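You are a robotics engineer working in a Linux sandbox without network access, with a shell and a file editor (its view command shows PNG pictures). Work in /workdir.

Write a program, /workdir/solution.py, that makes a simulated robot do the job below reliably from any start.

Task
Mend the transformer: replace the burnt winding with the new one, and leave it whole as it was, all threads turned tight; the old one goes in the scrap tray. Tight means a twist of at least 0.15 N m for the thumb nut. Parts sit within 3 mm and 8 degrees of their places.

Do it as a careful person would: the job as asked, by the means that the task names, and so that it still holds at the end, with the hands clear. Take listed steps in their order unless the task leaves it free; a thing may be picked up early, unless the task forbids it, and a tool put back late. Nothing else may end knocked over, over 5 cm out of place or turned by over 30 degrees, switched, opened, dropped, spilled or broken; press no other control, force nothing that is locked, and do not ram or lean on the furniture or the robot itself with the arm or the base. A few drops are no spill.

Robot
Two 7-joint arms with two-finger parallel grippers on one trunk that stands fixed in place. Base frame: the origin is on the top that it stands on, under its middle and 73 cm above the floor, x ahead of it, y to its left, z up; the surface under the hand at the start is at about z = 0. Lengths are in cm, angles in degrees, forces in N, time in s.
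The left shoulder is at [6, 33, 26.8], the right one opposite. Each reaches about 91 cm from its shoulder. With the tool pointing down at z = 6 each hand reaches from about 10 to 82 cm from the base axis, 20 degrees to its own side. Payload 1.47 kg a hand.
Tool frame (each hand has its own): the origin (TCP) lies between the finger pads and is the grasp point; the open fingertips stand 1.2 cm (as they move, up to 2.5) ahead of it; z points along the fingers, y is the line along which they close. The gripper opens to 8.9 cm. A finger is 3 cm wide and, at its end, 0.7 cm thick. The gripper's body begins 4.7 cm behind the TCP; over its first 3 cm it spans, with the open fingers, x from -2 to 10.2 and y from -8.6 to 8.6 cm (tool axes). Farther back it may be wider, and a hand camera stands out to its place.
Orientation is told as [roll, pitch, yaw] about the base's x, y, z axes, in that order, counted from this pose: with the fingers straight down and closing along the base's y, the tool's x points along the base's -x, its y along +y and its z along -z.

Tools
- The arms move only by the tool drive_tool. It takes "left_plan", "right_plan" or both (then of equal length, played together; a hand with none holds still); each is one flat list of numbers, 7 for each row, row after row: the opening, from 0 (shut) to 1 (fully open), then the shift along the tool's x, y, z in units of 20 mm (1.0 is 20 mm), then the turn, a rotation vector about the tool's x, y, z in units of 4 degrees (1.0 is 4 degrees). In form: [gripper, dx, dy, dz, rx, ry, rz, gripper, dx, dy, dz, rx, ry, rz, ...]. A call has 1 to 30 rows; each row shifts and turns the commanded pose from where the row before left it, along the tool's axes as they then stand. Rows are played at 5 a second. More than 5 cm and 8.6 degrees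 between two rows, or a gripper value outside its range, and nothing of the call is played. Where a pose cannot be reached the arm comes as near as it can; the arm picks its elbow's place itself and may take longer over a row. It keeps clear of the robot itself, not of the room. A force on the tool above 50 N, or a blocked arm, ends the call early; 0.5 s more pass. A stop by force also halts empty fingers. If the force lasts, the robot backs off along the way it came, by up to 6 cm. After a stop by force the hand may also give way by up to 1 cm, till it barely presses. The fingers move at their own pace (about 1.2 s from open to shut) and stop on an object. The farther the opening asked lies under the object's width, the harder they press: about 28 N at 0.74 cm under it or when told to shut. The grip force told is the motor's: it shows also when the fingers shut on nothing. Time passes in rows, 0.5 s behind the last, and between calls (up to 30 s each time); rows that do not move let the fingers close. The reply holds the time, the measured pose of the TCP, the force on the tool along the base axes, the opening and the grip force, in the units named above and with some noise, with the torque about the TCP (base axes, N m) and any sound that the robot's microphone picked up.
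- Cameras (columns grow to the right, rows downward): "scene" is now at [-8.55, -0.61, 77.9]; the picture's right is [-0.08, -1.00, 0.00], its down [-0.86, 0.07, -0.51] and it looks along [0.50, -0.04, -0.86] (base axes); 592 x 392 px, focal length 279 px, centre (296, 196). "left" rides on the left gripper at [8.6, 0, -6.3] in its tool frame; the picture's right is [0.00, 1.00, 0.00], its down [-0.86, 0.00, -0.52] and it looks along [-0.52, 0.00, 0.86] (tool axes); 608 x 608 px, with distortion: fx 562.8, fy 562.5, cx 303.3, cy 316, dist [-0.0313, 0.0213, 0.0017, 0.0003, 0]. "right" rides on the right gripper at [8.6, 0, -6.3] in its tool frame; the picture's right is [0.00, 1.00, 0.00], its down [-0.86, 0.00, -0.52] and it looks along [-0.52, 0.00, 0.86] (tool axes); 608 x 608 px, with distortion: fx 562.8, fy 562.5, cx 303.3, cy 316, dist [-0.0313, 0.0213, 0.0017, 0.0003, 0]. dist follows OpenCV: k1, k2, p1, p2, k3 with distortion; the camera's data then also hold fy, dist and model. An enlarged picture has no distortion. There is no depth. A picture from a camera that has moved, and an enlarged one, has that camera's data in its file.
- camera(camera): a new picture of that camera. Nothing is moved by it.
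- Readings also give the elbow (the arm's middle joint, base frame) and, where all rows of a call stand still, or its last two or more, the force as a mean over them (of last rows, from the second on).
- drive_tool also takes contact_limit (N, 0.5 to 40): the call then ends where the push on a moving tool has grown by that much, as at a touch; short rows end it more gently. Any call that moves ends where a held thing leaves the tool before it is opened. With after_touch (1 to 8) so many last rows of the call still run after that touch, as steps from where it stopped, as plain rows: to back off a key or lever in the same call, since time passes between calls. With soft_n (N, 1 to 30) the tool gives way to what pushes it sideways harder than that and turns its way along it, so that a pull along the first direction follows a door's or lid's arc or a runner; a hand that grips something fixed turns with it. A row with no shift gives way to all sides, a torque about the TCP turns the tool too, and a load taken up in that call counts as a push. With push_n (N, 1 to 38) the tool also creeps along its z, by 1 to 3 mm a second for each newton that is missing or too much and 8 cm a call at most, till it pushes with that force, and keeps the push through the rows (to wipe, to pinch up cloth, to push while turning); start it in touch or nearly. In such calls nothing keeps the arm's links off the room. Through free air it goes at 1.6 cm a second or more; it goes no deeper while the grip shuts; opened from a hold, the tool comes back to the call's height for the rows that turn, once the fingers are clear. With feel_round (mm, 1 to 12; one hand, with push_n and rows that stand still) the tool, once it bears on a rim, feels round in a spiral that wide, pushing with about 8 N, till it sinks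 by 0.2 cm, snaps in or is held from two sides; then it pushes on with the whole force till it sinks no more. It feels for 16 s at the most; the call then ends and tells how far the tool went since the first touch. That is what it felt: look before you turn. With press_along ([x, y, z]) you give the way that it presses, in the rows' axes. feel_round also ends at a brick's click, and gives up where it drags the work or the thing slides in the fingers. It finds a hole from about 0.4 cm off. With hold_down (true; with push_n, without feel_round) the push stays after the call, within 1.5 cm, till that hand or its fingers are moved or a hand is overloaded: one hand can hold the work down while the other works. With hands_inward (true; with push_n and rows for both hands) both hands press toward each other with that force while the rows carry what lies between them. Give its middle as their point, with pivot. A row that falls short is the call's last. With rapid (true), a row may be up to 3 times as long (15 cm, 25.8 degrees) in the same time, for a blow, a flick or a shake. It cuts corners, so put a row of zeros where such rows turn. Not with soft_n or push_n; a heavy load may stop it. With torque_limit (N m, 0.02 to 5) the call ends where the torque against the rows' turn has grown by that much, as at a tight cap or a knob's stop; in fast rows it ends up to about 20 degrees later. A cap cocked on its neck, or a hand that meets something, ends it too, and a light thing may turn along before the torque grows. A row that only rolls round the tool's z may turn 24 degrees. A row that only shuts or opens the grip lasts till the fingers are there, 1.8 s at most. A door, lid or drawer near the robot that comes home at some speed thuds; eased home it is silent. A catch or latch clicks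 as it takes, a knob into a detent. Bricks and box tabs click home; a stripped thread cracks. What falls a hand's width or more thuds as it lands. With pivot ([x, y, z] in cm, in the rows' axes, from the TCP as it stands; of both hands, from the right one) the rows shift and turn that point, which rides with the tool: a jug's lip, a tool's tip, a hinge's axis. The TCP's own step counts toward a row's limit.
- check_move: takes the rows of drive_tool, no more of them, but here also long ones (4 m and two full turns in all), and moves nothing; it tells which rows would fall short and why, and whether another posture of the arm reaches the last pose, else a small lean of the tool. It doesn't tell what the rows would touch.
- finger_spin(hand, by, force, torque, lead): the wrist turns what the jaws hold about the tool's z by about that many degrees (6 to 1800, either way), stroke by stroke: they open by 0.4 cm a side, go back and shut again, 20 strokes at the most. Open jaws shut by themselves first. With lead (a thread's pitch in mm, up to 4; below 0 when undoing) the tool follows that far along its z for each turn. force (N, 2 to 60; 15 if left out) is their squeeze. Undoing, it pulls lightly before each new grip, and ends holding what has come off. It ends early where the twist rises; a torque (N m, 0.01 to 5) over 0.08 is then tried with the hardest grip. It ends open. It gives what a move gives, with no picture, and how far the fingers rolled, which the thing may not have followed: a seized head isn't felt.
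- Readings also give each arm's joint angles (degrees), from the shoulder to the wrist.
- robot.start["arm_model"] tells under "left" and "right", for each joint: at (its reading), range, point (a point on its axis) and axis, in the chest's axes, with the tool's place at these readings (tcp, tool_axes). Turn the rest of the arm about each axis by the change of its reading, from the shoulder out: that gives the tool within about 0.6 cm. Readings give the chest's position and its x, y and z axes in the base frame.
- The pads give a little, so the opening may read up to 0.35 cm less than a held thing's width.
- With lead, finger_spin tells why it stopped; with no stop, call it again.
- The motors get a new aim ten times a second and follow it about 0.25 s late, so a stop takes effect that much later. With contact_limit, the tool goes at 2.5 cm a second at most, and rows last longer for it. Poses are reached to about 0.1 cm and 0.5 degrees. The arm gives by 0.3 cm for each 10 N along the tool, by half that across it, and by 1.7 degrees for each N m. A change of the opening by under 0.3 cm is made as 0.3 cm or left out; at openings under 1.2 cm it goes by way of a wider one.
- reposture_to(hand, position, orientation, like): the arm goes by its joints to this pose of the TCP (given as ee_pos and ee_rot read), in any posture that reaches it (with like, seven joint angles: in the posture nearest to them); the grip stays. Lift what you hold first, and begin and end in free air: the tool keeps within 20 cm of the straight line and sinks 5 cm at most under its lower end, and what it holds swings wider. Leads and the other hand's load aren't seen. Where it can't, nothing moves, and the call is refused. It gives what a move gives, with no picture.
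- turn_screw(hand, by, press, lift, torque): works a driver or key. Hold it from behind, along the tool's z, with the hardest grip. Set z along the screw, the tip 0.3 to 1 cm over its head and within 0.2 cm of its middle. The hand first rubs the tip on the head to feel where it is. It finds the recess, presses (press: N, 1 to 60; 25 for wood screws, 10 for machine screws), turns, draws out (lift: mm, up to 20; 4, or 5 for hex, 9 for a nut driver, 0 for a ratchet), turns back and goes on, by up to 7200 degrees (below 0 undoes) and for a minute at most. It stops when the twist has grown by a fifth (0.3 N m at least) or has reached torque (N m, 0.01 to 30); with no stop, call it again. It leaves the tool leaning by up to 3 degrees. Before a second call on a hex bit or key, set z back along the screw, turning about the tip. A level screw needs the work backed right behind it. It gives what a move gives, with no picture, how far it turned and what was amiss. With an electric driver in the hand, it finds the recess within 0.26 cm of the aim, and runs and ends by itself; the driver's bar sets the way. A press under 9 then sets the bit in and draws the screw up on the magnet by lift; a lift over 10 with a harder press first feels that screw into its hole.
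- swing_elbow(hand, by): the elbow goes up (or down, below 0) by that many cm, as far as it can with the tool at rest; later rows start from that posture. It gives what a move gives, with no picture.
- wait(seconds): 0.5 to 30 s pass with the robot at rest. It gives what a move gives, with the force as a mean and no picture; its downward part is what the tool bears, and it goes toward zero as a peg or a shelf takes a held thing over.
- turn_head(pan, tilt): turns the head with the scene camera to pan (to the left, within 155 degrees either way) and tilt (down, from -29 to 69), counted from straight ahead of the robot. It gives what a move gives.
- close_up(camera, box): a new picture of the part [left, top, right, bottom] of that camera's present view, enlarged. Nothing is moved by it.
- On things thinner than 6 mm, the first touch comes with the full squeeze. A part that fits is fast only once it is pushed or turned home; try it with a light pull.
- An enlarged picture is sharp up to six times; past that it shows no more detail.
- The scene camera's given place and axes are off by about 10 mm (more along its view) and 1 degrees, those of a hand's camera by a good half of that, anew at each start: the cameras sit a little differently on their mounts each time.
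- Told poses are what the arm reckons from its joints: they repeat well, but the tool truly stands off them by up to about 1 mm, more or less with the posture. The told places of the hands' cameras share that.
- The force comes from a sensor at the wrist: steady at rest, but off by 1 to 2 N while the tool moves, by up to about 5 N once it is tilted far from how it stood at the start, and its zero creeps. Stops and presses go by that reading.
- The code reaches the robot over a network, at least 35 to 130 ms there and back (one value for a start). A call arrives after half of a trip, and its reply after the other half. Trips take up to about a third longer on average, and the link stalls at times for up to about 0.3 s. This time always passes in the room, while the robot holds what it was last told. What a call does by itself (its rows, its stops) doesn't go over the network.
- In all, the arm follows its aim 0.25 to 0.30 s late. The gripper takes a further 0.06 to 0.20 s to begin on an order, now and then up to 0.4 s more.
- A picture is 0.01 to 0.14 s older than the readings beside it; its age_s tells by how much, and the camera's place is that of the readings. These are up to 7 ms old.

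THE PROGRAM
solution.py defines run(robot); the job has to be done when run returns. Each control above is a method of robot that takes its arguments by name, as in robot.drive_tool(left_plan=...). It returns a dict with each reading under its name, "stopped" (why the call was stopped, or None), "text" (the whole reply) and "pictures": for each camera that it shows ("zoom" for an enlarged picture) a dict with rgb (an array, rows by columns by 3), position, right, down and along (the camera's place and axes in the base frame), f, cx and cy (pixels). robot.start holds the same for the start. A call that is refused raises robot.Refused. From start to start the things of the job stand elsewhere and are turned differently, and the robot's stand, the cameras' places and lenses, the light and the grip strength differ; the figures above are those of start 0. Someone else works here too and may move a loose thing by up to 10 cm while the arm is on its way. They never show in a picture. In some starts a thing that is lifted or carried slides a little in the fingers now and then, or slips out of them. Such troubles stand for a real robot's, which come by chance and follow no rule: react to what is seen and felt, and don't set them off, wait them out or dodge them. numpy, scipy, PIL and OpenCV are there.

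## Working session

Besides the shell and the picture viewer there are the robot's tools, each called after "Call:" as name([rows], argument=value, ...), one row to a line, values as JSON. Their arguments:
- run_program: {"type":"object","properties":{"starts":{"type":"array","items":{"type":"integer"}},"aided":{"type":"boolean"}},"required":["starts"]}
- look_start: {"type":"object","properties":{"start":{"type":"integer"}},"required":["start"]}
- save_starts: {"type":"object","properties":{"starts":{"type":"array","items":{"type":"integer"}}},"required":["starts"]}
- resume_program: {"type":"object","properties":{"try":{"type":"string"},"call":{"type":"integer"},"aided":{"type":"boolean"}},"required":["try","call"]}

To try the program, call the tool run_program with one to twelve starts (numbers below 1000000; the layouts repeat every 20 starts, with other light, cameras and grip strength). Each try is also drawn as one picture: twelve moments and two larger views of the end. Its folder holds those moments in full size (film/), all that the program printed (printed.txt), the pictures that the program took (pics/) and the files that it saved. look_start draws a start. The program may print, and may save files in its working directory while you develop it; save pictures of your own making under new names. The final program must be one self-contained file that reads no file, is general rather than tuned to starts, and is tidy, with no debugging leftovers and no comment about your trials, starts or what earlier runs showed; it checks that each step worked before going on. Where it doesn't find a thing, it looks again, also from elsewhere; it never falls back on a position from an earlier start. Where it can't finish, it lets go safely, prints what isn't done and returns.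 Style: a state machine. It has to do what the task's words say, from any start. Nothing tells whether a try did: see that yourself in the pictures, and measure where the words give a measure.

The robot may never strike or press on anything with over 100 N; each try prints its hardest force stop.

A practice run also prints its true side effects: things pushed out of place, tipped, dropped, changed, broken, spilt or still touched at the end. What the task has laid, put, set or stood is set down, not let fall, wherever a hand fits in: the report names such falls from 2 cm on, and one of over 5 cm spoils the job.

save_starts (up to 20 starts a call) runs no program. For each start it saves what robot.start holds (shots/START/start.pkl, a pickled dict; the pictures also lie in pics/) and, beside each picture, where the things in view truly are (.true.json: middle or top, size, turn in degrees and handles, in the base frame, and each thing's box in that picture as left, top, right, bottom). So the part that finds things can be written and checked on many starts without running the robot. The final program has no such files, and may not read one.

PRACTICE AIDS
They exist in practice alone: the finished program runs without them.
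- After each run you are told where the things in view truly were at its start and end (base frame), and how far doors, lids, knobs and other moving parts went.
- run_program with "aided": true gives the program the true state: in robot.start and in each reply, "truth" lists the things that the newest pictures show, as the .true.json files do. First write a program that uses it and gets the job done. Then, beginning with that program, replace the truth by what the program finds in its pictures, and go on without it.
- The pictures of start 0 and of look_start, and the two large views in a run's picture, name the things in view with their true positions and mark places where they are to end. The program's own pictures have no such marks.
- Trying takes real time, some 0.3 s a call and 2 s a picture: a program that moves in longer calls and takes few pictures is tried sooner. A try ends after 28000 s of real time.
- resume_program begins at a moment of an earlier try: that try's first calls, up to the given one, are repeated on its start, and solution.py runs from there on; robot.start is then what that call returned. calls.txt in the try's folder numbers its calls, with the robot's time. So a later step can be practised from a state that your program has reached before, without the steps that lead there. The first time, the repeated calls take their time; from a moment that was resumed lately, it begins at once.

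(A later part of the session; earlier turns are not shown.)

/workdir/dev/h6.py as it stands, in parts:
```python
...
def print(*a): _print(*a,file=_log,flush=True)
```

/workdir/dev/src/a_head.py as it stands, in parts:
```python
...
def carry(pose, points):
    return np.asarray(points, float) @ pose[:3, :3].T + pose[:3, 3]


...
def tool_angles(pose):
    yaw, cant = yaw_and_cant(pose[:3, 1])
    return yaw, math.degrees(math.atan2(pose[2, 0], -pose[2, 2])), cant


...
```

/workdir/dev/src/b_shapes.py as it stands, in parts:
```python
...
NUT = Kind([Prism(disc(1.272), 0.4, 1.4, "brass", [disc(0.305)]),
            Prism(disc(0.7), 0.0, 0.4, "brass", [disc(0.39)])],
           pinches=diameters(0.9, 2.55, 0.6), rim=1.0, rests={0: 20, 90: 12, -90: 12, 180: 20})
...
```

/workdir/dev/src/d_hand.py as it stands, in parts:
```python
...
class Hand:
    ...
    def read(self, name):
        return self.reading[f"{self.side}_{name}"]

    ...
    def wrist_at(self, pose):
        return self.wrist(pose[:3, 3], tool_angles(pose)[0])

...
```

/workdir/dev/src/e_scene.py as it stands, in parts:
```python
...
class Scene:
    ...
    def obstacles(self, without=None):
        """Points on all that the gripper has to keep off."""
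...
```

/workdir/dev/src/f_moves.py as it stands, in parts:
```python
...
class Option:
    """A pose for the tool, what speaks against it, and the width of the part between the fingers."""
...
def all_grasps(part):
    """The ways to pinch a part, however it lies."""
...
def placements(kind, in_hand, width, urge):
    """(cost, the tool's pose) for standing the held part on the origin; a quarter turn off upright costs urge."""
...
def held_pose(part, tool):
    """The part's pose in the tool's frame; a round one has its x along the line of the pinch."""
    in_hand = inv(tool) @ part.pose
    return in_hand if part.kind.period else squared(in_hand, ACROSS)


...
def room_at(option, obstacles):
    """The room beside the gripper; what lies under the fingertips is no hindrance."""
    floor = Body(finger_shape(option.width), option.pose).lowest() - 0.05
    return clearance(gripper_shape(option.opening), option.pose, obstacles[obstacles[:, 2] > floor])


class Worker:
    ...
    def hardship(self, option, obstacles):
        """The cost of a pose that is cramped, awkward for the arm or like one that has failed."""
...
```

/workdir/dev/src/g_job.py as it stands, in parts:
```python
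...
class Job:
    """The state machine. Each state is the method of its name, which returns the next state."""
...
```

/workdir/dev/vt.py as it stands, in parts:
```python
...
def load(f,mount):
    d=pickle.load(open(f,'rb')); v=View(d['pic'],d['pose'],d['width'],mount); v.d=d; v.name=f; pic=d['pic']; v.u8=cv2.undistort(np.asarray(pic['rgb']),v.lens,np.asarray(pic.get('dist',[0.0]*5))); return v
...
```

```bash
cd /workdir && grep -A3 '== pick second thumb nut call=584' runs/027_start16/log.txt | cut -c1-250; cat > dev/pl.py <<'E'
# dev: offline planner set-up from a state file
import sys,glob,pickle,os,time
exec(''.join(open(f).read() for f in sorted(glob.glob('/workdir/dev/src/*.py'))))
np.set_printoptions(precision=2,suppress=True,linewidth=160)
class Fake:
    class Refused(Exception): pass
    start={'right_ee_pos':[26,-16,36],'right_ee_rot':[0,0,-90],'right_grip_width':8.9}
    def check_move(s,**k): return {'text':'every row is in reach'}
def job_for(f):
    st=pickle.load(open(f,'rb')); J=Job(Fake()); S=J.scene
    S.mount.pose,S.mount.bench=st['mount']; S.heights=st['heights'].astype(float); S.calibrated=True
    J.hand.aim,J.hand.opening=st['aim'],st['opening']
    for t,(n,place,pose,thread,tight) in zip((S.frame,S.tray,*S.parts),st['things']):
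        t.place,t.pose,t.thread,t.tight=place,pose,thread,tight
        if place=='hand': t.pose=st['aim']@st['in_hand']; J.worker.held=t; J.worker.in_hand=st['in_hand']; J.worker.grasp=Option(0,st['aim'],t.kind.width)
    return J
E
cat > /tmp/c.py <<'E'
exec(open('/workdir/dev/pl.py').read())
J=job_for('runs/027_start16/s0584_pick.pkl'); W=J.worker; nut=J.scene.parts[-1]; obs=J.scene.obstacles(nut)
for g in all_grasps(nut):
    if tool_angles(g.pose)[1]>55:
        c=min(c for c,_ in placements(NUT,held_pose(nut,g.pose),g.width,300))
        if abs(J.hand.wrist_at(g.pose))<50: print(np.array(tool_angles(g.pose)),'wrist %.0f cost %.0f room %.2f hard %.0f seq %.0f'%(J.hand.wrist_at(g.pose),g.cost,room_at(g,obs),W.hardship(g,obs),c),carry(held_pose(nut,g.pose),NUT.middle))
E
python3 /tmp/c.py; python3 -c "
import pickle,glob
d=pickle.load(open(sorted(glob.glob('/workdir/shots/*/start.pkl'))[0],'rb')); m=d['arm_model']['right']
print(m if not isinstance(m,dict) else {k:v for k,v in m.items()})"
```

```text
== pick second thumb nut call=584 real=482
585 check_move {right: 23}  every row is in reach
   # best 1.5s [33.04,12.92,2.64] [-51.02,-0.00,0.00] w 2.55 play 1.3 cost 26 wrist -69 room 2.00
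586 D {right: 21} t=901.4 p=[33.0,12.9,7.2] r=[0.0,-0.3,-50.6] F=[-0.2,0.0,-0.2] M=[-0.01,-0.03,0.0] w=3.86 g=0.0 J=[-80,-32,136,112,30,48,-90] 
[-81.02  60.     0.  ] wrist -40 cost 112 room -2.00 hard inf seq 375 [-1.25 -0.    2.14]
[-81.02  60.     0.  ] wrist -40 cost 127 room -2.00 hard inf seq 375 [-1.25 -0.    2.14]
[-81.02  60.     0.  ] wrist -40 cost 123 room -2.00 hard inf seq 375 [-1.25 -0.    2.27]
[-81.02  60.     0.  ] wrist -40 cost 138 room -2.00 hard inf seq 375 [-1.25 -0.    2.27]
[-81.02  60.     0.  ] wrist -40 cost 155 room -2.00 hard inf seq 363 [-1.25 -0.    2.39]
[-81.02  60.     0.  ] wrist -40 cost 170 room -2.00 hard inf seq 363 [-1.25 -0.    2.39]
[-96.02  60.     0.  ] wrist -25 cost 112 room -3.79 hard inf seq 375 [-1.25  0.    2.14]
[-96.02  60.     0.  ] wrist -25 cost 127 room -3.79 hard inf seq 375 [-1.25  0.    2.14]
[-96.02  60.     0.  ] wrist -25 cost 123 room -3.79 hard inf seq 375 [-1.25 -0.    2.27]
[-96.02  60.     0.  ] wrist -25 cost 138 room -3.79 hard inf seq 375 [-1.25 -0.    2.27]
[-96.02  60.     0.  ] wrist -25 cost 155 room -3.79 hard inf seq 363 [-1.25 -0.    2.39]
[-96.02  60.     0.  ] wrist -25 cost 170 room -3.79 hard inf seq 363 [-1.25 -0.    2.39]
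[-111.02   60.      0.  ] wrist -10 cost 112 room -2.47 hard inf seq 375 [-1.25 -0.    2.14]
[-111.02   60.      0.  ] wrist -10 cost 127 room -2.47 hard inf seq 375 [-1.25 -0.    2.14]
[-111.02   60.      0.  ] wrist -10 cost 123 room -2.47 hard inf seq 375 [-1.25 -0.    2.27]
[-111.02   60.      0.  ] wrist -10 cost 138 room -2.47 hard inf seq 375 [-1.25 -0.    2.27]
[-111.02   60.      0.  ] wrist -10 cost 155 room -2.47 hard inf seq 363 [-1.25 -0.    2.39]
[-111.02   60.      0.  ] wrist -10 cost 170 room -2.47 hard inf seq 363 [-1.25 -0.    2.39]
[-126.02   60.      0.  ] wrist 6 cost 112 room -1.33 hard inf seq 375 [-1.25  0.    2.14]
[-126.02   60.      0.  ] wrist 6 cost 127 room -1.03 hard inf seq 375 [-1.25  0.    2.14]
[-126.02   60.      0.  ] wrist 6 cost 123 room -1.33 hard inf seq 375 [-1.25  0.    2.27]
[-126.02   60.      0.  ] wrist 6 cost 138 room -1.03 hard inf seq 375 [-1.25  0.    2.27]
[-126.02   60.      0.  ] wrist 6 cost 155 room -1.33 hard inf seq 363 [-1.25  0.    2.39]
[-126.02   60.      0.  ] wrist 6 cost 170 room -1.03 hard inf seq 363 [-1.25  0.    2.39]
[-141.02   60.      0.  ] wrist 21 cost 112 room -1.16 hard inf seq 375 [-1.25  0.    2.14]
[-141.02   60.      0.  ] wrist 21 cost 127 room -0.86 hard inf seq 375 [-1.25  0.    2.14]
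[-141.02   60.      0.  ] wrist 21 cost 123 room -1.16 hard inf seq 375 [-1.25  0.    2.27]
[-141.02   60.      0.  ] wrist 21 cost 138 room -0.86 hard inf seq 375 [-1.25  0.    2.27]
[-141.02   60.      0.  ] wrist 21 cost 155 room -1.16 hard inf seq 363 [-1.25  0.    2.39]
[-141.02   60.      0.  ] wrist 21 cost 170 room -0.86 hard inf seq 363 [-1.25  0.    2.39]
[-156.02   60.      0.  ] wrist 36 cost 112 room -3.24 hard inf seq 375 [-1.25  0.    2.14]
[-156.02   60.      0.  ] wrist 36 cost 127 room -3.24 hard inf seq 375 [-1.25  0.    2.14]
[-156.02   60.      0.  ] wrist 36 cost 123 room -3.24 hard inf seq 375 [-1.25  0.    2.27]
[-156.02   60.      0.  ] wrist 36 cost 138 room -3.24 hard inf seq 375 [-1.25  0.    2.27]
[-156.02   60.      0.  ] wrist 36 cost 155 room -3.24 hard inf seq 363 [-1.25  0.    2.39]
[-156.02   60.      0.  ] wrist 36 cost 170 room -3.24 hard inf seq 363 [-1.25  0.    2.39]
{'at': [-96.91, -63.67, 52.08, 113.8, 48.39, 108.92, 132.79], 'range': [[-175.0, 175.0], [-116.0, 118.0], [-175.0, 175.0], [-3.0, 181.0], [-175.0, 175.0], [-95.0, 178.0], [-175.0, 175.0]], 'point': [[6.0, -33.0, 0.0], [6.0, -33.0, 0.0], [9.16, -6.93, 13.0], [13.1, -8.85, 15.89], [38.23, -27.44, 31.89], [38.23, -27.44, 31.89], [43.4, -33.01, 22.19]], 'axis': [[0.0, 0.0, 1.0], [0.9927, -0.1203, 0.0], [0.1078, 0.8897, 0.4436], [0.6522, 0.2734, -0.707], [0.643, -0.6935, 0.3249], [0.7333, 0.6799, 0.0001], [0.0005, -0.0004, -1.0]], 'slides': [False, False, False, False, False, False, False], 'tcp': [43.41, -33.02, 7.21], 'tool_axes': [[-1.0, -0.0007, -0.0005], [-0.0007, 1.0, -0.0004], [0.0005, -0.0004, -1.0]]}
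```

```bash
cd /workdir && grep -v check_move runs/027_start4/log.txt | awk '/== pick clamp bar/{n++} n>=1' | sed -E 's/ M=\[[^]]*\]//; s/ J=\[[^]]*\]//; s/the commanded pose.*//' | cut -c1-230 | head -90; tail -8 runs/027_start4/log.txt | cut -c1-400
```

```text
== pick clamp bar call=211 real=202
   # best 0.0s [30.85,3.05,11.25] [-89.87,-0.00,0.00] w 2.00 play 1.3 cost 0 wrist -35 room 2.00
213 D {right: 11} t=323.1 p=[30.81,3.08,14.66] r=[0.3,0.0,-90.1] F=[-0.2,0.7,0.2] w=3.32 g=0.1 
214 camera v022_pick
   # confirm True [0.82] transformer mid=[30.86,3.06,5.27] yaw=-90.0 lean=0.0 TRUE [30.8, 3.0, 5.3] yaw=-90.0 tilt=0 err=[0.06,0.06,-0.03]
   # seated [0.82, 0.89] clamp bar mid=[30.86,3.04,9.08] yaw=-89.9 lean=0.3 TRUE [30.8, 3.0, 9.1] yaw=-90.0 tilt=0 err=[0.06,0.04,-0.02]
215 D {right: 2} t=324.5 p=[30.88,2.99,14.68] r=[0.3,0.0,-90.1] F=[-0.2,0.6,0.2] w=3.32 g=0.1 
216 D {right: 7, contact_limit: 6} t=326.5 p=[30.89,2.98,11.25] r=[-0.3,-0.2,-89.8] F=[0.0,-0.4,0.3] w=3.32 g=0.0 
217 D {right: 1} t=327.9 p=[30.87,3.01,11.27] r=[-0.2,-0.2,-89.8] F=[-0.2,0.1,0.6] w=2.0 g=28.0 
218 D {right: 5, contact_limit: 10} t=329.4 p=[30.84,3.03,13.74] r=[-0.2,-0.2,-89.8] F=[-0.1,0.4,0.3] w=0.0 g=13.9 stopped in row 5 (right hand): the held thing left the tool; 
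219 wait {seconds: 1.5} t=331.5 p=[30.84,3.04,13.74] r=[-0.2,-0.2,-89.8] F=[0.1,0.6,0.2] w=0.0 g=20.4 
!! setback the clamp bar slipped out
== recover clamp bar call=219 real=207
220 D {right: 1} t=332.9 p=[30.84,3.04,13.73] r=[-0.2,-0.2,-89.8] F=[0.0,0.4,0.1] w=3.28 g=0.1 
221 D {right: 2} t=333.9 p=[30.86,3.03,14.45] r=[-0.2,-0.2,-89.8] F=[-0.1,0.4,0.1] w=3.28 g=0.1 
== search clamp bar call=221 real=207
223 D {right: 25} t=339.6 p=[27.9,3.04,34.4] r=[0.0,8.1,0.4] F=[-0.1,0.5,0.2] w=8.83 g=0.1 
224 camera v023_search
226 D {right: 19} t=344.2 p=[30.3,6.0,34.42] r=[0.0,8.0,-79.7] F=[0.0,0.7,0.3] w=8.83 g=0.2 
227 camera v024_search
229 D {right: 21} t=349.2 p=[33.73,3.53,34.47] r=[-0.2,7.9,-169.4] F=[0.2,0.8,-0.1] w=8.83 g=0.1 
230 camera v025_search
232 D {right: 19} t=353.8 p=[31.92,0.24,34.35] r=[-0.2,8.0,110.4] F=[0.1,0.5,0.0] w=8.83 g=0.1 
233 camera v026_search
   # candidates clamp bar 1.0s [0.89, 0.89, 0.89] ['clamp bar mid=[30.93,3.05,9.12] yaw=-89.9 lean=0.1 TRUE [30.9, 3.0, 9.1] yaw=-90.0 tilt=0 err=[0.03,0.05,0.02]']
== pick clamp bar call=233 real=216
   # best 0.0s [30.86,3.06,11.24] [-89.95,-0.00,0.00] w 2.00 play 1.3 cost 0 wrist -35 room 2.00
235 D {right: 30} t=362.4 p=[30.86,2.99,26.57] r=[-0.1,0.2,-90.0] F=[0.0,0.4,0.0] w=3.36 g=0.1 
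236 D {right: 4} t=363.8 p=[30.82,3.01,14.61] r=[0.0,-0.4,-90.0] F=[0.3,0.3,0.2] w=3.36 g=0.0 
237 camera v027_pick
   # confirm True [0.77] transformer mid=[30.88,3.06,5.30] yaw=-90.0 lean=0.7 TRUE [30.8, 3.0, 5.3] yaw=-90.0 tilt=0 err=[0.08,0.06,-0.00]
   # seated [0.77, 0.87] clamp bar mid=[30.94,3.04,9.08] yaw=-89.9 lean=0.8 TRUE [30.9, 3.0, 9.1] yaw=-90.0 tilt=0 err=[0.04,0.04,-0.02]
238 D {right: 2} t=365.2 p=[30.9,3.06,14.62] r=[0.0,-0.3,-90.0] F=[0.1,0.1,0.4] w=3.36 g=0.1 
239 D {right: 7, contact_limit: 6} t=367.2 p=[31.0,3.06,11.22] r=[0.1,0.0,-89.9] F=[0.1,0.3,0.2] w=3.36 g=0.1 
240 D {right: 1} t=368.6 p=[30.9,3.1,11.19] r=[-0.1,-0.1,-89.9] F=[-2.3,0.7,0.6] w=2.0 g=28.3 
241 D {right: 6, contact_limit: 10} t=370.4 p=[31.07,3.05,13.72] r=[0.1,0.0,-90.0] F=[0.4,0.5,-0.8] w=2.0 g=27.7 
242 D {right: 2} t=371.4 p=[30.96,3.05,14.7] r=[0.1,0.0,-89.9] F=[0.1,0.3,-0.8] w=2.0 g=27.9 
== set_down clamp bar call=242 real=222
   # best 0.2s [30.99,19.03,2.65] [179.97,0.30,0.69] w 2.00 play 1.3 cost 30 wrist 64 room 2.00
@@ drop ('clamp bar', False)
244 D {right: 13} t=375.0 p=[31.01,14.73,14.73] r=[0.3,0.2,-155.4] F=[0.1,0.0,0.0] w=3.0 g=0.0 heard: thud
245 D {right: 2} t=376.0 p=[30.97,14.81,14.75] r=[0.3,0.2,-155.5] F=[0.1,0.4,0.2] w=3.0 g=0.0 
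246 D {right: 1} t=377.4 p=[30.97,14.81,14.75] r=[0.3,0.2,-155.5] F=[0.1,0.5,0.2] w=0.0 g=21.3 
247 wait {seconds: 1.5} t=379.4 p=[30.97,14.81,14.75] r=[0.3,0.2,-155.5] F=[0.1,0.4,-0.1] w=0.0 g=21.4 
!! setback the clamp bar slipped out
== recover clamp bar call=247 real=225
248 D {right: 1} t=380.8 p=[30.97,14.81,14.74] r=[0.3,0.2,-155.5] F=[0.1,0.5,0.1] w=3.28 g=0.1 
249 D {right: 2} t=381.8 p=[30.98,14.79,15.28] r=[0.3,0.2,-155.5] F=[0.3,0.3,-0.1] w=3.28 g=0.0 
== search clamp bar call=249 real=225
251 D {right: 25} t=387.5 p=[32.28,12.15,34.37] r=[-0.1,8.0,117.3] F=[0.0,0.4,0.0] w=8.88 g=0.1 
252 camera v028_search
254 D {right: 19} t=392.1 p=[33.76,15.72,34.42] r=[0.1,8.0,-162.7] F=[0.1,0.5,0.1] w=8.88 g=0.0 
255 camera v029_search
257 D {right: 21} t=397.1 p=[30.06,17.6,34.41] r=[0.3,7.9,-72.4] F=[0.0,0.8,0.4] w=8.88 g=0.0 
258 camera v030_search
260 D {right: 19} t=401.7 p=[27.99,14.44,34.38] r=[0.3,8.1,7.3] F=[0.7,0.6,0.2] w=8.88 g=0.1 
261 camera v031_search
   # candidates clamp bar 7.8s [0.74, 0.74, 0.74, 0.73, 0.53, 0.53] ['clamp bar mid=[30.61,14.26,1.00] yaw=167.3 lean=90.0 TRUE [30.6, 14.2, 1.0] yaw=167.0 tilt=90 err=[0.01,0.06,0.00]']
== pick clamp bar call=261 real=242
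   # best 2.1s [27.69,14.92,3.14] [-12.68,-0.00,0.00] w 1.00 play 1.3 cost 43 wrist -102 room 0.56
263 D {right: 15} t=416.3 p=[27.63,14.79,7.67] r=[-0.2,0.1,-12.5] F=[0.4,0.5,0.4] w=2.28 g=0.0 
264 camera v032_pick
   # confirm True [0.87] clamp bar mid=[30.59,14.20,1.10] yaw=167.5 lean=90.2 TRUE [30.6, 14.2, 1.0] yaw=167.0 tilt=90 err=[-0.01,0.00,0.10]
265 D {right: 2} t=417.6 p=[27.62,14.84,7.9] r=[-0.1,0.0,-12.5] F=[0.4,0.3,0.3] w=2.28 g=0.2 
266 D {right: 10, contact_limit: 6} t=420.2 p=[27.64,14.8,3.29] r=[-0.2,0.1,-12.5] F=[0.5,0.7,0.5] w=2.28 g=0.1 
267 D {right: 1} t=421.6 p=[27.64,14.79,3.29] r=[-0.2,0.1,-12.5] F=[0.7,0.8,1.0] w=0.99 g=27.9 
268 D {right: 10, contact_limit: 10} t=424.2 p=[27.67,14.86,8.28] r=[-0.1,0.1,-12.5] F=[0.2,0.7,-0.5] w=0.99 g=27.4 
269 D {right: 2} t=425.1 p=[27.6,14.8,8.74] r=[-0.2,0.1,-12.5] F=[0.2,0.8,-0.3] w=0.99 g=28.7 
== set_down clamp bar call=269 real=251
   # best 0.4s [28.32,25.99,2.79] [-90.03,0.12,-37.84] w 1.00 play 1.3 cost 254 wrist -21 room 2.00
271 D {right: 19} t=430.1 p=[28.35,25.99,7.47] r=[-37.7,0.3,-90.1] F=[0.1,0.4,-0.6] w=0.99 g=28.1 
272 camera v033_set_down
   # grip True [0.93] in_hand [-3.04,-0.38,2.37] tilt [0.07,89.54] clamp bar mid=[26.99,22.96,5.51] yaw=90.3 lean=127.2 TRUE [27.0, 23.0, 5.6] yaw=90.0 tilt=127 err=[-0.01,-0.04,-0.09]
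273 D {right: 2} t=431.3 p=[28.36,26.06,7.63] r=[-38.4,0.4,-90.1] F=[0.1,0.7,-0.4] w=0.99 g=28.1 
274 D {right: 14, contact_limit: 3} t=434.8 p=[28.42,26.0,2.87] r=[-38.5,0.1,-90.5] F=[0.0,0.5,1.0] w=0.99 g=28.0 stopped in row 14 (right hand): the force on the tool changed by as much as was asked; 
   # touch clamp bar above -0.18
275 D {right: 1} t=436.0 p=[28.41,26.02,2.91] r=[-38.5,0.1,-90.5] F=[-0.8,1.4,1.4] w=2.32 g=0.1 
276 D {right: 5} t=437.6 p=[32.09,25.9,7.52] r=[-38.4,0.2,-90.6] F=[-0.4,1.1,0.0] w=2.32 g=0.1 
277 D {right: 2} t=438.6 p=[32.14,25.93,8.1] r=[-38.4,0.3,-90.6] F=[0.2,0.9,0.1] w=2.32 g=0.0 
== search clamp bar call=277 real=257
   # candidates clamp bar 0.0s [0.0] []
!! setback the clamp bar is not to be seen
== recover clamp bar call=302 real=264
303 D {right: 4} t=441.6 p=[32.49,25.82,8.53] r=[-38.3,0.4,-90.7] F=[0.2,0.6,-0.1] w=8.88 g=0.0 right hand out of reach, approached as far as the arm can: row 1 (row 1: the arm is stretched; short by 1.0 cm and 0.0 degrees)
== search clamp bar call=303 real=265
   # candidates clamp bar 0.0s [0.0] []
!! setback the clamp bar is not to be seen
== recover clamp bar call=328 real=272
329 D {right: 5} t=444.0 p=[32.53,25.74,8.71] r=[-38.3,0.4,-90.6] F=[0.2,0.9,-0.1] w=8.88 g=0.0 right hand out of reach, approached as far as the arm can: row 1 (row 1: the arm is stretched; short by 0.9 cm and 0.0 degrees)
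== search clamp bar call=329 real=272
== recover clamp bar call=484 real=314
485 D {right: 5} t=459.0 p=[33.51,25.07,10.35] r=[-38.1,0.7,-90.7] F=[-0.2,0.8,0.0] M=[-0.11,-0.02,0.06] w=8.88 g=0.0 J=[47,77,30,22,4,103,-29] right hand out of reach, approached as far as the arm can: row 1 (row 1: the arm is stretched; short by 1.0 cm and 0.0 degrees)
== give_up clamp bar call=485 real=314
== finish clamp bar call=485 real=314
486 D {right: 1} t=459.8 p=[33.51,25.07,10.32] r=[-38.1,0.6,-90.7] F=[-0.3,0.7,0.2] M=[-0.09,-0.04,0.05] w=8.88 g=0.0 J=[47,77,30,22,4,103,-29] 
487 D {right: 5} t=460.8 p=[33.7,24.97,10.51] r=[-38.0,0.7,-90.8] F=[-0.4,0.5,0.1] M=[-0.07,-0.06,0.03] w=8.88 g=0.0 J=[47,76,30,23,4,103,-30] right hand out of reach, approached as far as the arm can: row 1 (row 1: the arm is stretched; short by 1.0 cm and 0.0 degrees)
!! setback the arm fell short
end real 315 cpu 39 mem 364
```

```bash
cd /workdir && grep -v check_move runs/027_start5/log.txt | awk '/== pick second thumb nut/{n++} n>=1' | grep -v 'camera v' | sed -E 's/ M=\[[^]]*\]//; s/ stops so far[^|]*//; s/the commanded pose.*//' | cut -c1-230 | head -42; for s in 2 3 5; do echo; grep -E '^(@@|!!)|# cand' runs/027_start$s/log.txt | cut -c1-210 | tail -n +6; done
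```

```text
== pick second thumb nut call=178 real=179
   # best 2.0s [38.77,17.94,2.64] [-8.07,-0.00,-0.00] w 2.55 play 1.3 cost 40 wrist -115 room 0.24
180 D {right: 14} t=285.3 p=[38.71,17.97,7.15] r=[-0.1,0.0,-8.0] F=[0.6,-0.2,-0.2] w=3.89 g=0.1 J=[34,40,29,92,-23,54,-101] 
   # confirm True [0.72] second thumb nut mid=[38.11,18.00,0.71] yaw=6.8 lean=179.9 TRUE [38.0, 18.1, 0.7] yaw=19.0 tilt=180 err=[0.11,-0.10,0.01]
182 D {right: 2} t=286.5 p=[38.77,17.88,7.27] r=[-0.1,0.0,-8.0] F=[0.5,-0.3,-0.4] w=3.89 g=0.0 J=[34,40,29,92,-23,54,-101] 
183 D {right: 10, contact_limit: 6} t=289.1 p=[38.78,17.87,2.69] r=[-0.1,0.0,-8.0] F=[0.4,-0.4,-0.4] w=3.89 g=0.1 J=[35,44,27,93,-25,49,-100] 
184 D {right: 1} t=290.5 p=[38.78,17.89,2.72] r=[-0.1,0.0,-8.0] F=[0.5,0.0,-0.2] w=2.59 g=27.8 J=[35,44,27,93,-25,49,-100] 
185 D {right: 8, contact_limit: 10} t=292.7 p=[38.87,17.98,6.69] r=[0.0,0.0,-8.1] F=[0.3,-0.2,-0.3] w=2.59 g=28.1 J=[34,41,29,92,-23,53,-101] 
186 D {right: 2} t=293.7 p=[38.82,17.93,7.2] r=[-0.1,0.0,-8.0] F=[0.4,-0.4,-0.9] w=2.59 g=27.5 J=[34,40,29,92,-23,54,-101] 
== set_down second thumb nut call=186 real=188
   # best 0.3s [44.39,-11.35,2.64] [-150.03,0.08,0.02] w 2.55 play 1.3 cost 633 wrist -1 room 2.00
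188 D {right: 30} t=300.8 p=[44.3,-10.73,31.08] r=[-0.3,0.2,-146.2] F=[0.4,-0.5,-0.8] w=2.59 g=27.9 J=[13,-8,16,111,2,76,-6] 
189 D {right: 9} t=303.2 p=[44.3,-11.42,7.19] r=[-0.2,0.2,-150.0] F=[0.2,-0.3,-0.6] w=2.59 g=28.3 J=[14,10,16,135,-4,36,2] 
   # grip True [0.73, 0.72] in_hand [0.75,0.04,1.31] tilt [-0.43,-0.05] second thumb nut mid=[44.97,-11.08,5.18] yaw=-59.9 lean=179.7 TRUE [44.9, -11.0, 5.2] yaw=-124.0 tilt=180 err=[0.07,-0.08,-0.02]
191 D {right: 2} t=304.6 p=[44.31,-11.38,7.3] r=[0.3,0.1,-149.9] F=[0.3,-0.6,-0.6] w=2.59 g=27.8 J=[14,9,16,135,-5,36,3] 
192 D {right: 14, contact_limit: 3} t=308.0 p=[44.35,-11.31,2.72] r=[0.3,0.7,-150.0] F=[0.5,-0.4,-0.2] w=2.59 g=28.1 J=[15,16,14,136,-9,28,6] stopped in row 13 (right hand): the force on the tool changed by as much as was asked; 
   # touch second thumb nut above 0.01
193 D {right: 1} t=309.2 p=[44.36,-11.34,2.7] r=[-0.2,0.7,-150.0] F=[0.4,-0.2,-0.4] w=3.89 g=0.1 J=[14,16,14,136,-8,28,5] 
194 D {right: 4} t=310.6 p=[44.38,-11.34,7.05] r=[-0.2,0.7,-150.0] F=[0.4,-0.2,-0.5] w=3.89 g=0.1 J=[13,10,16,135,-4,35,2] 
== search second thumb nut call=194 real=196
196 D {right: 30} t=317.4 p=[42.33,-9.59,34.39] r=[-0.3,7.9,-25.8] F=[0.6,-0.3,-0.4] w=8.83 g=0.0 J=[21,-5,7,103,7,87,-126] 
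197 D {right: 2} t=318.4 p=[42.33,-9.6,34.4] r=[-0.2,7.9,-25.8] F=[0.6,-0.3,-0.4] w=8.83 g=0.0 J=[21,-5,7,103,7,87,-126] 
200 D {right: 19} t=323.1 p=[45.88,-8.09,34.47] r=[-0.2,8.3,-105.2] F=[0.3,-0.3,-0.4] w=8.83 g=0.0 J=[18,-7,11,106,8,75,-48] 
203 D {right: 21} t=328.2 p=[47.87,-11.76,34.39] r=[-0.1,8.2,164.4] F=[0.3,-0.2,-0.3] w=8.83 g=0.0 J=[11,-7,17,107,-4,74,45] 
206 D {right: 19} t=332.9 p=[44.71,-13.91,34.38] r=[0.0,7.7,84.4] F=[0.4,-0.4,-0.2] w=8.83 g=0.0 J=[7,-6,22,103,-4,86,124] 
   # candidates second thumb nut 8.0s [0.78, 0.78, 0.78, 0.78, 0.78, 0.78] ['second thumb nut mid=[45.04,-10.96,0.70] yaw=81.5 lean=180.0']
== pick second thumb nut call=207 real=213
   # best 1.4s [43.82,-11.10,2.65] [-173.47,60.00,0.00] w 2.55 play 1.3 cost 112 wrist 24 room 2.00
209 D {right: 29} t=350.3 p=[35.85,-12.01,7.18] r=[0.2,59.8,-173.5] F=[0.3,0.0,-0.2] w=3.79 g=0.0 J=[38,-3,16,166,-123,48,164] 
   # confirm True [0.77] second thumb nut mid=[44.97,-10.94,0.67] yaw=80.6 lean=180.0
211 D {right: 2} t=351.6 p=[35.86,-12.01,7.23] r=[0.3,59.8,-173.5] F=[0.3,-0.1,-0.2] w=3.79 g=0.1 J=[38,-4,16,166,-123,48,164] 
212 D {right: 19, contact_limit: 6} t=356.0 p=[43.68,-11.12,2.72] r=[0.1,60.1,-173.3] F=[0.2,0.0,-0.4] w=3.79 g=0.2 J=[32,16,10,153,-139,53,169] 
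213 D {right: 1} t=357.4 p=[43.68,-11.12,2.72] r=[0.1,60.1,-173.3] F=[0.2,0.0,-0.4] w=2.56 g=28.1 J=[32,16,10,153,-139,53,169] 
214 D {right: 10, contact_limit: 10} t=360.0 p=[39.35,-11.65,5.18] r=[0.1,60.1,-173.2] F=[0.3,-0.2,-0.8] w=2.56 g=28.2 J=[34,6,14,160,-132,52,167] 
215 D {right: 4} t=361.4 p=[39.35,-11.64,8.37] r=[0.1,60.1,-173.3] F=[0.2,-0.1,-0.8] w=2.56 g=27.6 J=[33,-2,14,162,-128,45,162] 
== set_down second thumb nut call=215 real=223
   # best 0.2s [46.60,-12.08,2.99] [-150.03,-18.00,-0.00] w 2.55 play 1.3 cost 402 wrist -3 room 2.00
217 D {right: 19} t=366.4 p=[46.61,-12.06,7.68] r=[-0.2,-17.8,-150.0] F=[0.4,-0.3,-0.5] w=2.56 g=28.3 J=[24,22,4,112,-2,64,-1] 
   # grip True [0.66, 0.78] in_hand [-0.55,0.06,1.86] tilt [-60.68,0.04] second thumb nut mid=[45.09,-12.99,5.94] yaw=-60.0 lean=101.5 TRUE [45.1, -12.9, 5.9] yaw=-70.0 tilt=102 err=[-0.01,-0.09,0.04]
219 D {right: 2} t=367.6 p=[46.71,-11.99,7.78] r=[-0.2,-17.2,-150.0] F=[0.5,-0.2,-0.7] w=2.56 g=28.0 J=[24,22,4,112,-2,63,-1] 
220 D {right: 14, contact_limit: 3} t=370.9 p=[46.71,-11.96,3.13] r=[-0.2,-17.3,-150.0] F=[0.4,-0.1,0.1] w=2.56 g=28.1 J=[24,27,4,113,-3,57,0] stopped in row 13 (right hand): the force on the tool changed by as much as was asked; 
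   # touch second thumb nut above -0.01

@@ drop ('new winding', True)
!! setback the new winding slipped out
   # candidates new winding 0.6s [0.91, 0.91] ['new winding mid=[30.69,15.60,5.16] yaw=-148.6 lean=0.3 TRUE [30.8, 15.8, 5.1] yaw=143.0 tilt=0 err=[-0.11,-0.20,0.06]']

@@ drop ('second thumb nut', False)
!! setback the second thumb nut slipped out
   # candidates second thumb nut 0.6s [0.83, 0.83, 0.58] ['second thumb nut mid=[30.79,14.41,10.77] yaw=88.4 lean=2.2 TRUE [30.9, 14.5, 10.8] yaw=130.0 tilt=0 err=[-0.11,-0.09,-0.03]']
!! setback the second thumb nut is caught
@@ drop ('clamp bar', False)
!! setback the clamp bar slipped out
   # candidates clamp bar 2.9s [0.85, 0.85, 0.85, 0.85, 0.85, 0.85] ['clamp bar mid=[20.38,24.12,0.50] yaw=52.7 lean=0.0 TRUE [20.4, 24.3, 0.5] yaw=-127.0 tilt=0 err=[-0.02,-0.18,0.00]']
@@ drop ('burnt winding', False)
!! setback the burnt winding slipped out
   # candidates burnt winding 0.6s [0.86, 0.86] ['burnt winding mid=[30.65,6.21,5.18] yaw=-31.6 lean=0.4 TRUE [30.7, 6.3, 5.1] yaw=-87.0 tilt=0 err=[-0.05,-0.09,0.08]']

@@ drop ('second thumb nut', False)
!! setback the second thumb nut slipped out
   # candidates second thumb nut 1.7s [0.81, 0.81, 0.81, 0.75, 0.75, 0.74] ['second thumb nut mid=[38.09,18.06,0.70] yaw=160.2 lean=180.0 TRUE [38.0, 18.1, 0.7] yaw=19.0 tilt=180 err=[0.09,-0.04,0.00]']
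   # candidates second thumb nut 10.4s [0.79, 0.79, 0.79, 0.79, 0.79, 0.79] ['second thumb nut mid=[38.08,18.04,0.70] yaw=6.9 lean=180.0 TRUE [38.0, 18.1, 0.7] yaw=19.0 tilt=180 err=[0.08,-0.06,0.00]']
   # candidates second thumb nut 8.0s [0.78, 0.78, 0.78, 0.78, 0.78, 0.78] ['second thumb nut mid=[45.04,-10.96,0.70] yaw=81.5 lean=180.0']
   # candidates second thumb nut 8.8s [0.63, 0.63, 0.57, 0.45, 0.45, 0.45] ['second thumb nut mid=[45.39,-12.42,1.27] yaw=-59.5 lean=90.0 TRUE [45.3, -12.4, 1.3] yaw=-60.0 tilt=90 err=[0.09,-0.02,-0.03]']
   # candidates second thumb nut 1.8s [0.75, 0.75, 0.74, 0.74, 0.59, 0.59] ['second thumb nut mid=[45.44,-12.46,1.27] yaw=-59.4 lean=90.0 TRUE [45.3, -12.4, 1.3] yaw=-60.0 tilt=90 err=[0.14,-0.06,-0.03]']
   # candidates second thumb nut 9.3s [0.65, 0.65, 0.55, 0.55, 0.28, 0.26] ['second thumb nut mid=[45.34,-12.36,1.26] yaw=116.9 lean=90.0 TRUE [45.3, -12.4, 1.3] yaw=-60.0 tilt=90 err=[0.04,0.04,-0.04]']
   # candidates second thumb nut 0.7s [0.78, 0.51, 0.45, 0.44, 0.0, 0.0] ['second thumb nut mid=[45.35,-12.52,1.26] yaw=119.0 lean=90.0 TRUE [45.3, -12.4, 1.3] yaw=-60.0 tilt=90 err=[0.05,-0.12,-0.04]']
   # candidates second thumb nut 0.0s [0.0] []
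!! setback the hand met something
   # candidates second thumb nut 8.4s [0.64, 0.64, 0.62, 0.6, 0.58, 0.57] ['second thumb nut mid=[45.40,-12.43,1.27] yaw=-59.6 lean=90.0 TRUE [45.3, -12.4, 1.3] yaw=-60.0 tilt=90 err=[0.10,-0.03,-0.03]']
   # candidates second thumb nut 10.0s [0.5, 0.44, 0.43, 0.43, 0.42, 0.42] ['second thumb nut mid=[44.97,-12.51,1.26] yaw=109.7 lean=90.0 TRUE [45.3, -12.4, 1.3] yaw=-60.0 tilt=90 err=[-0.33,-0.11,-0.04]']
   # candidates second thumb nut 0.8s [0.65, 0.56, 0.54, 0.49, 0.14, 0.14] ['second thumb nut mid=[44.98,-12.45,1.27] yaw=115.0 lean=89.9 TRUE [45.3, -12.4, 1.3] yaw=-60.0 tilt=90 err=[-0.32,-0.05,-0.03]']
   # candidates second thumb nut 3.5s [0.7, 0.7, 0.69, 0.69, 0.69, 0.69] ['second thumb nut mid=[45.44,-12.47,1.27] yaw=-58.0 lean=90.0 TRUE [45.3, -12.4, 1.3] yaw=-60.0 tilt=90 err=[0.14,-0.07,-0.03]']
   # candidates second thumb nut 0.0s [0.0] []
   # candidates second thumb nut 13.6s [0.69, 0.69, 0.68, 0.68, 0.68, 0.68] ['second thumb nut mid=[45.33,-12.45,1.27] yaw=-61.5 lean=90.0 TRUE [45.3, -12.4, 1.3] yaw=-60.0 tilt=90 err=[0.03,-0.05,-0.03]']
   # candidates second thumb nut 12.7s [0.65, 0.53, 0.41, 0.41, 0.41, 0.4] ['second thumb nut mid=[45.05,-12.55,1.25] yaw=120.2 lean=89.9 TRUE [45.3, -12.4, 1.3] yaw=-60.0 tilt=90 err=[-0.25,-0.15,-0.05]']
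   # candidates second thumb nut 1.4s [0.8, 0.8, 0.79, 0.56, 0.56, 0.56] ['second thumb nut mid=[45.48,-10.83,0.70] yaw=31.5 lean=0.0 TRUE [45.5, -10.8, 0.7] yaw=-20.0 tilt=0 err=[-0.02,-0.03,0.00]']
@@ drop ('collar', False)
!! setback the collar slipped out
   # candidates collar 0.8s [0.8, 0.8, 0.27, 0.27, 0.0, 0.0] ['collar mid=[11.12,16.95,0.40] yaw=85.5 lean=0.0 TRUE [11.1, 17.0, 0.4] yaw=-120.0 tilt=0 err=[0.02,-0.05,0.00]']
```

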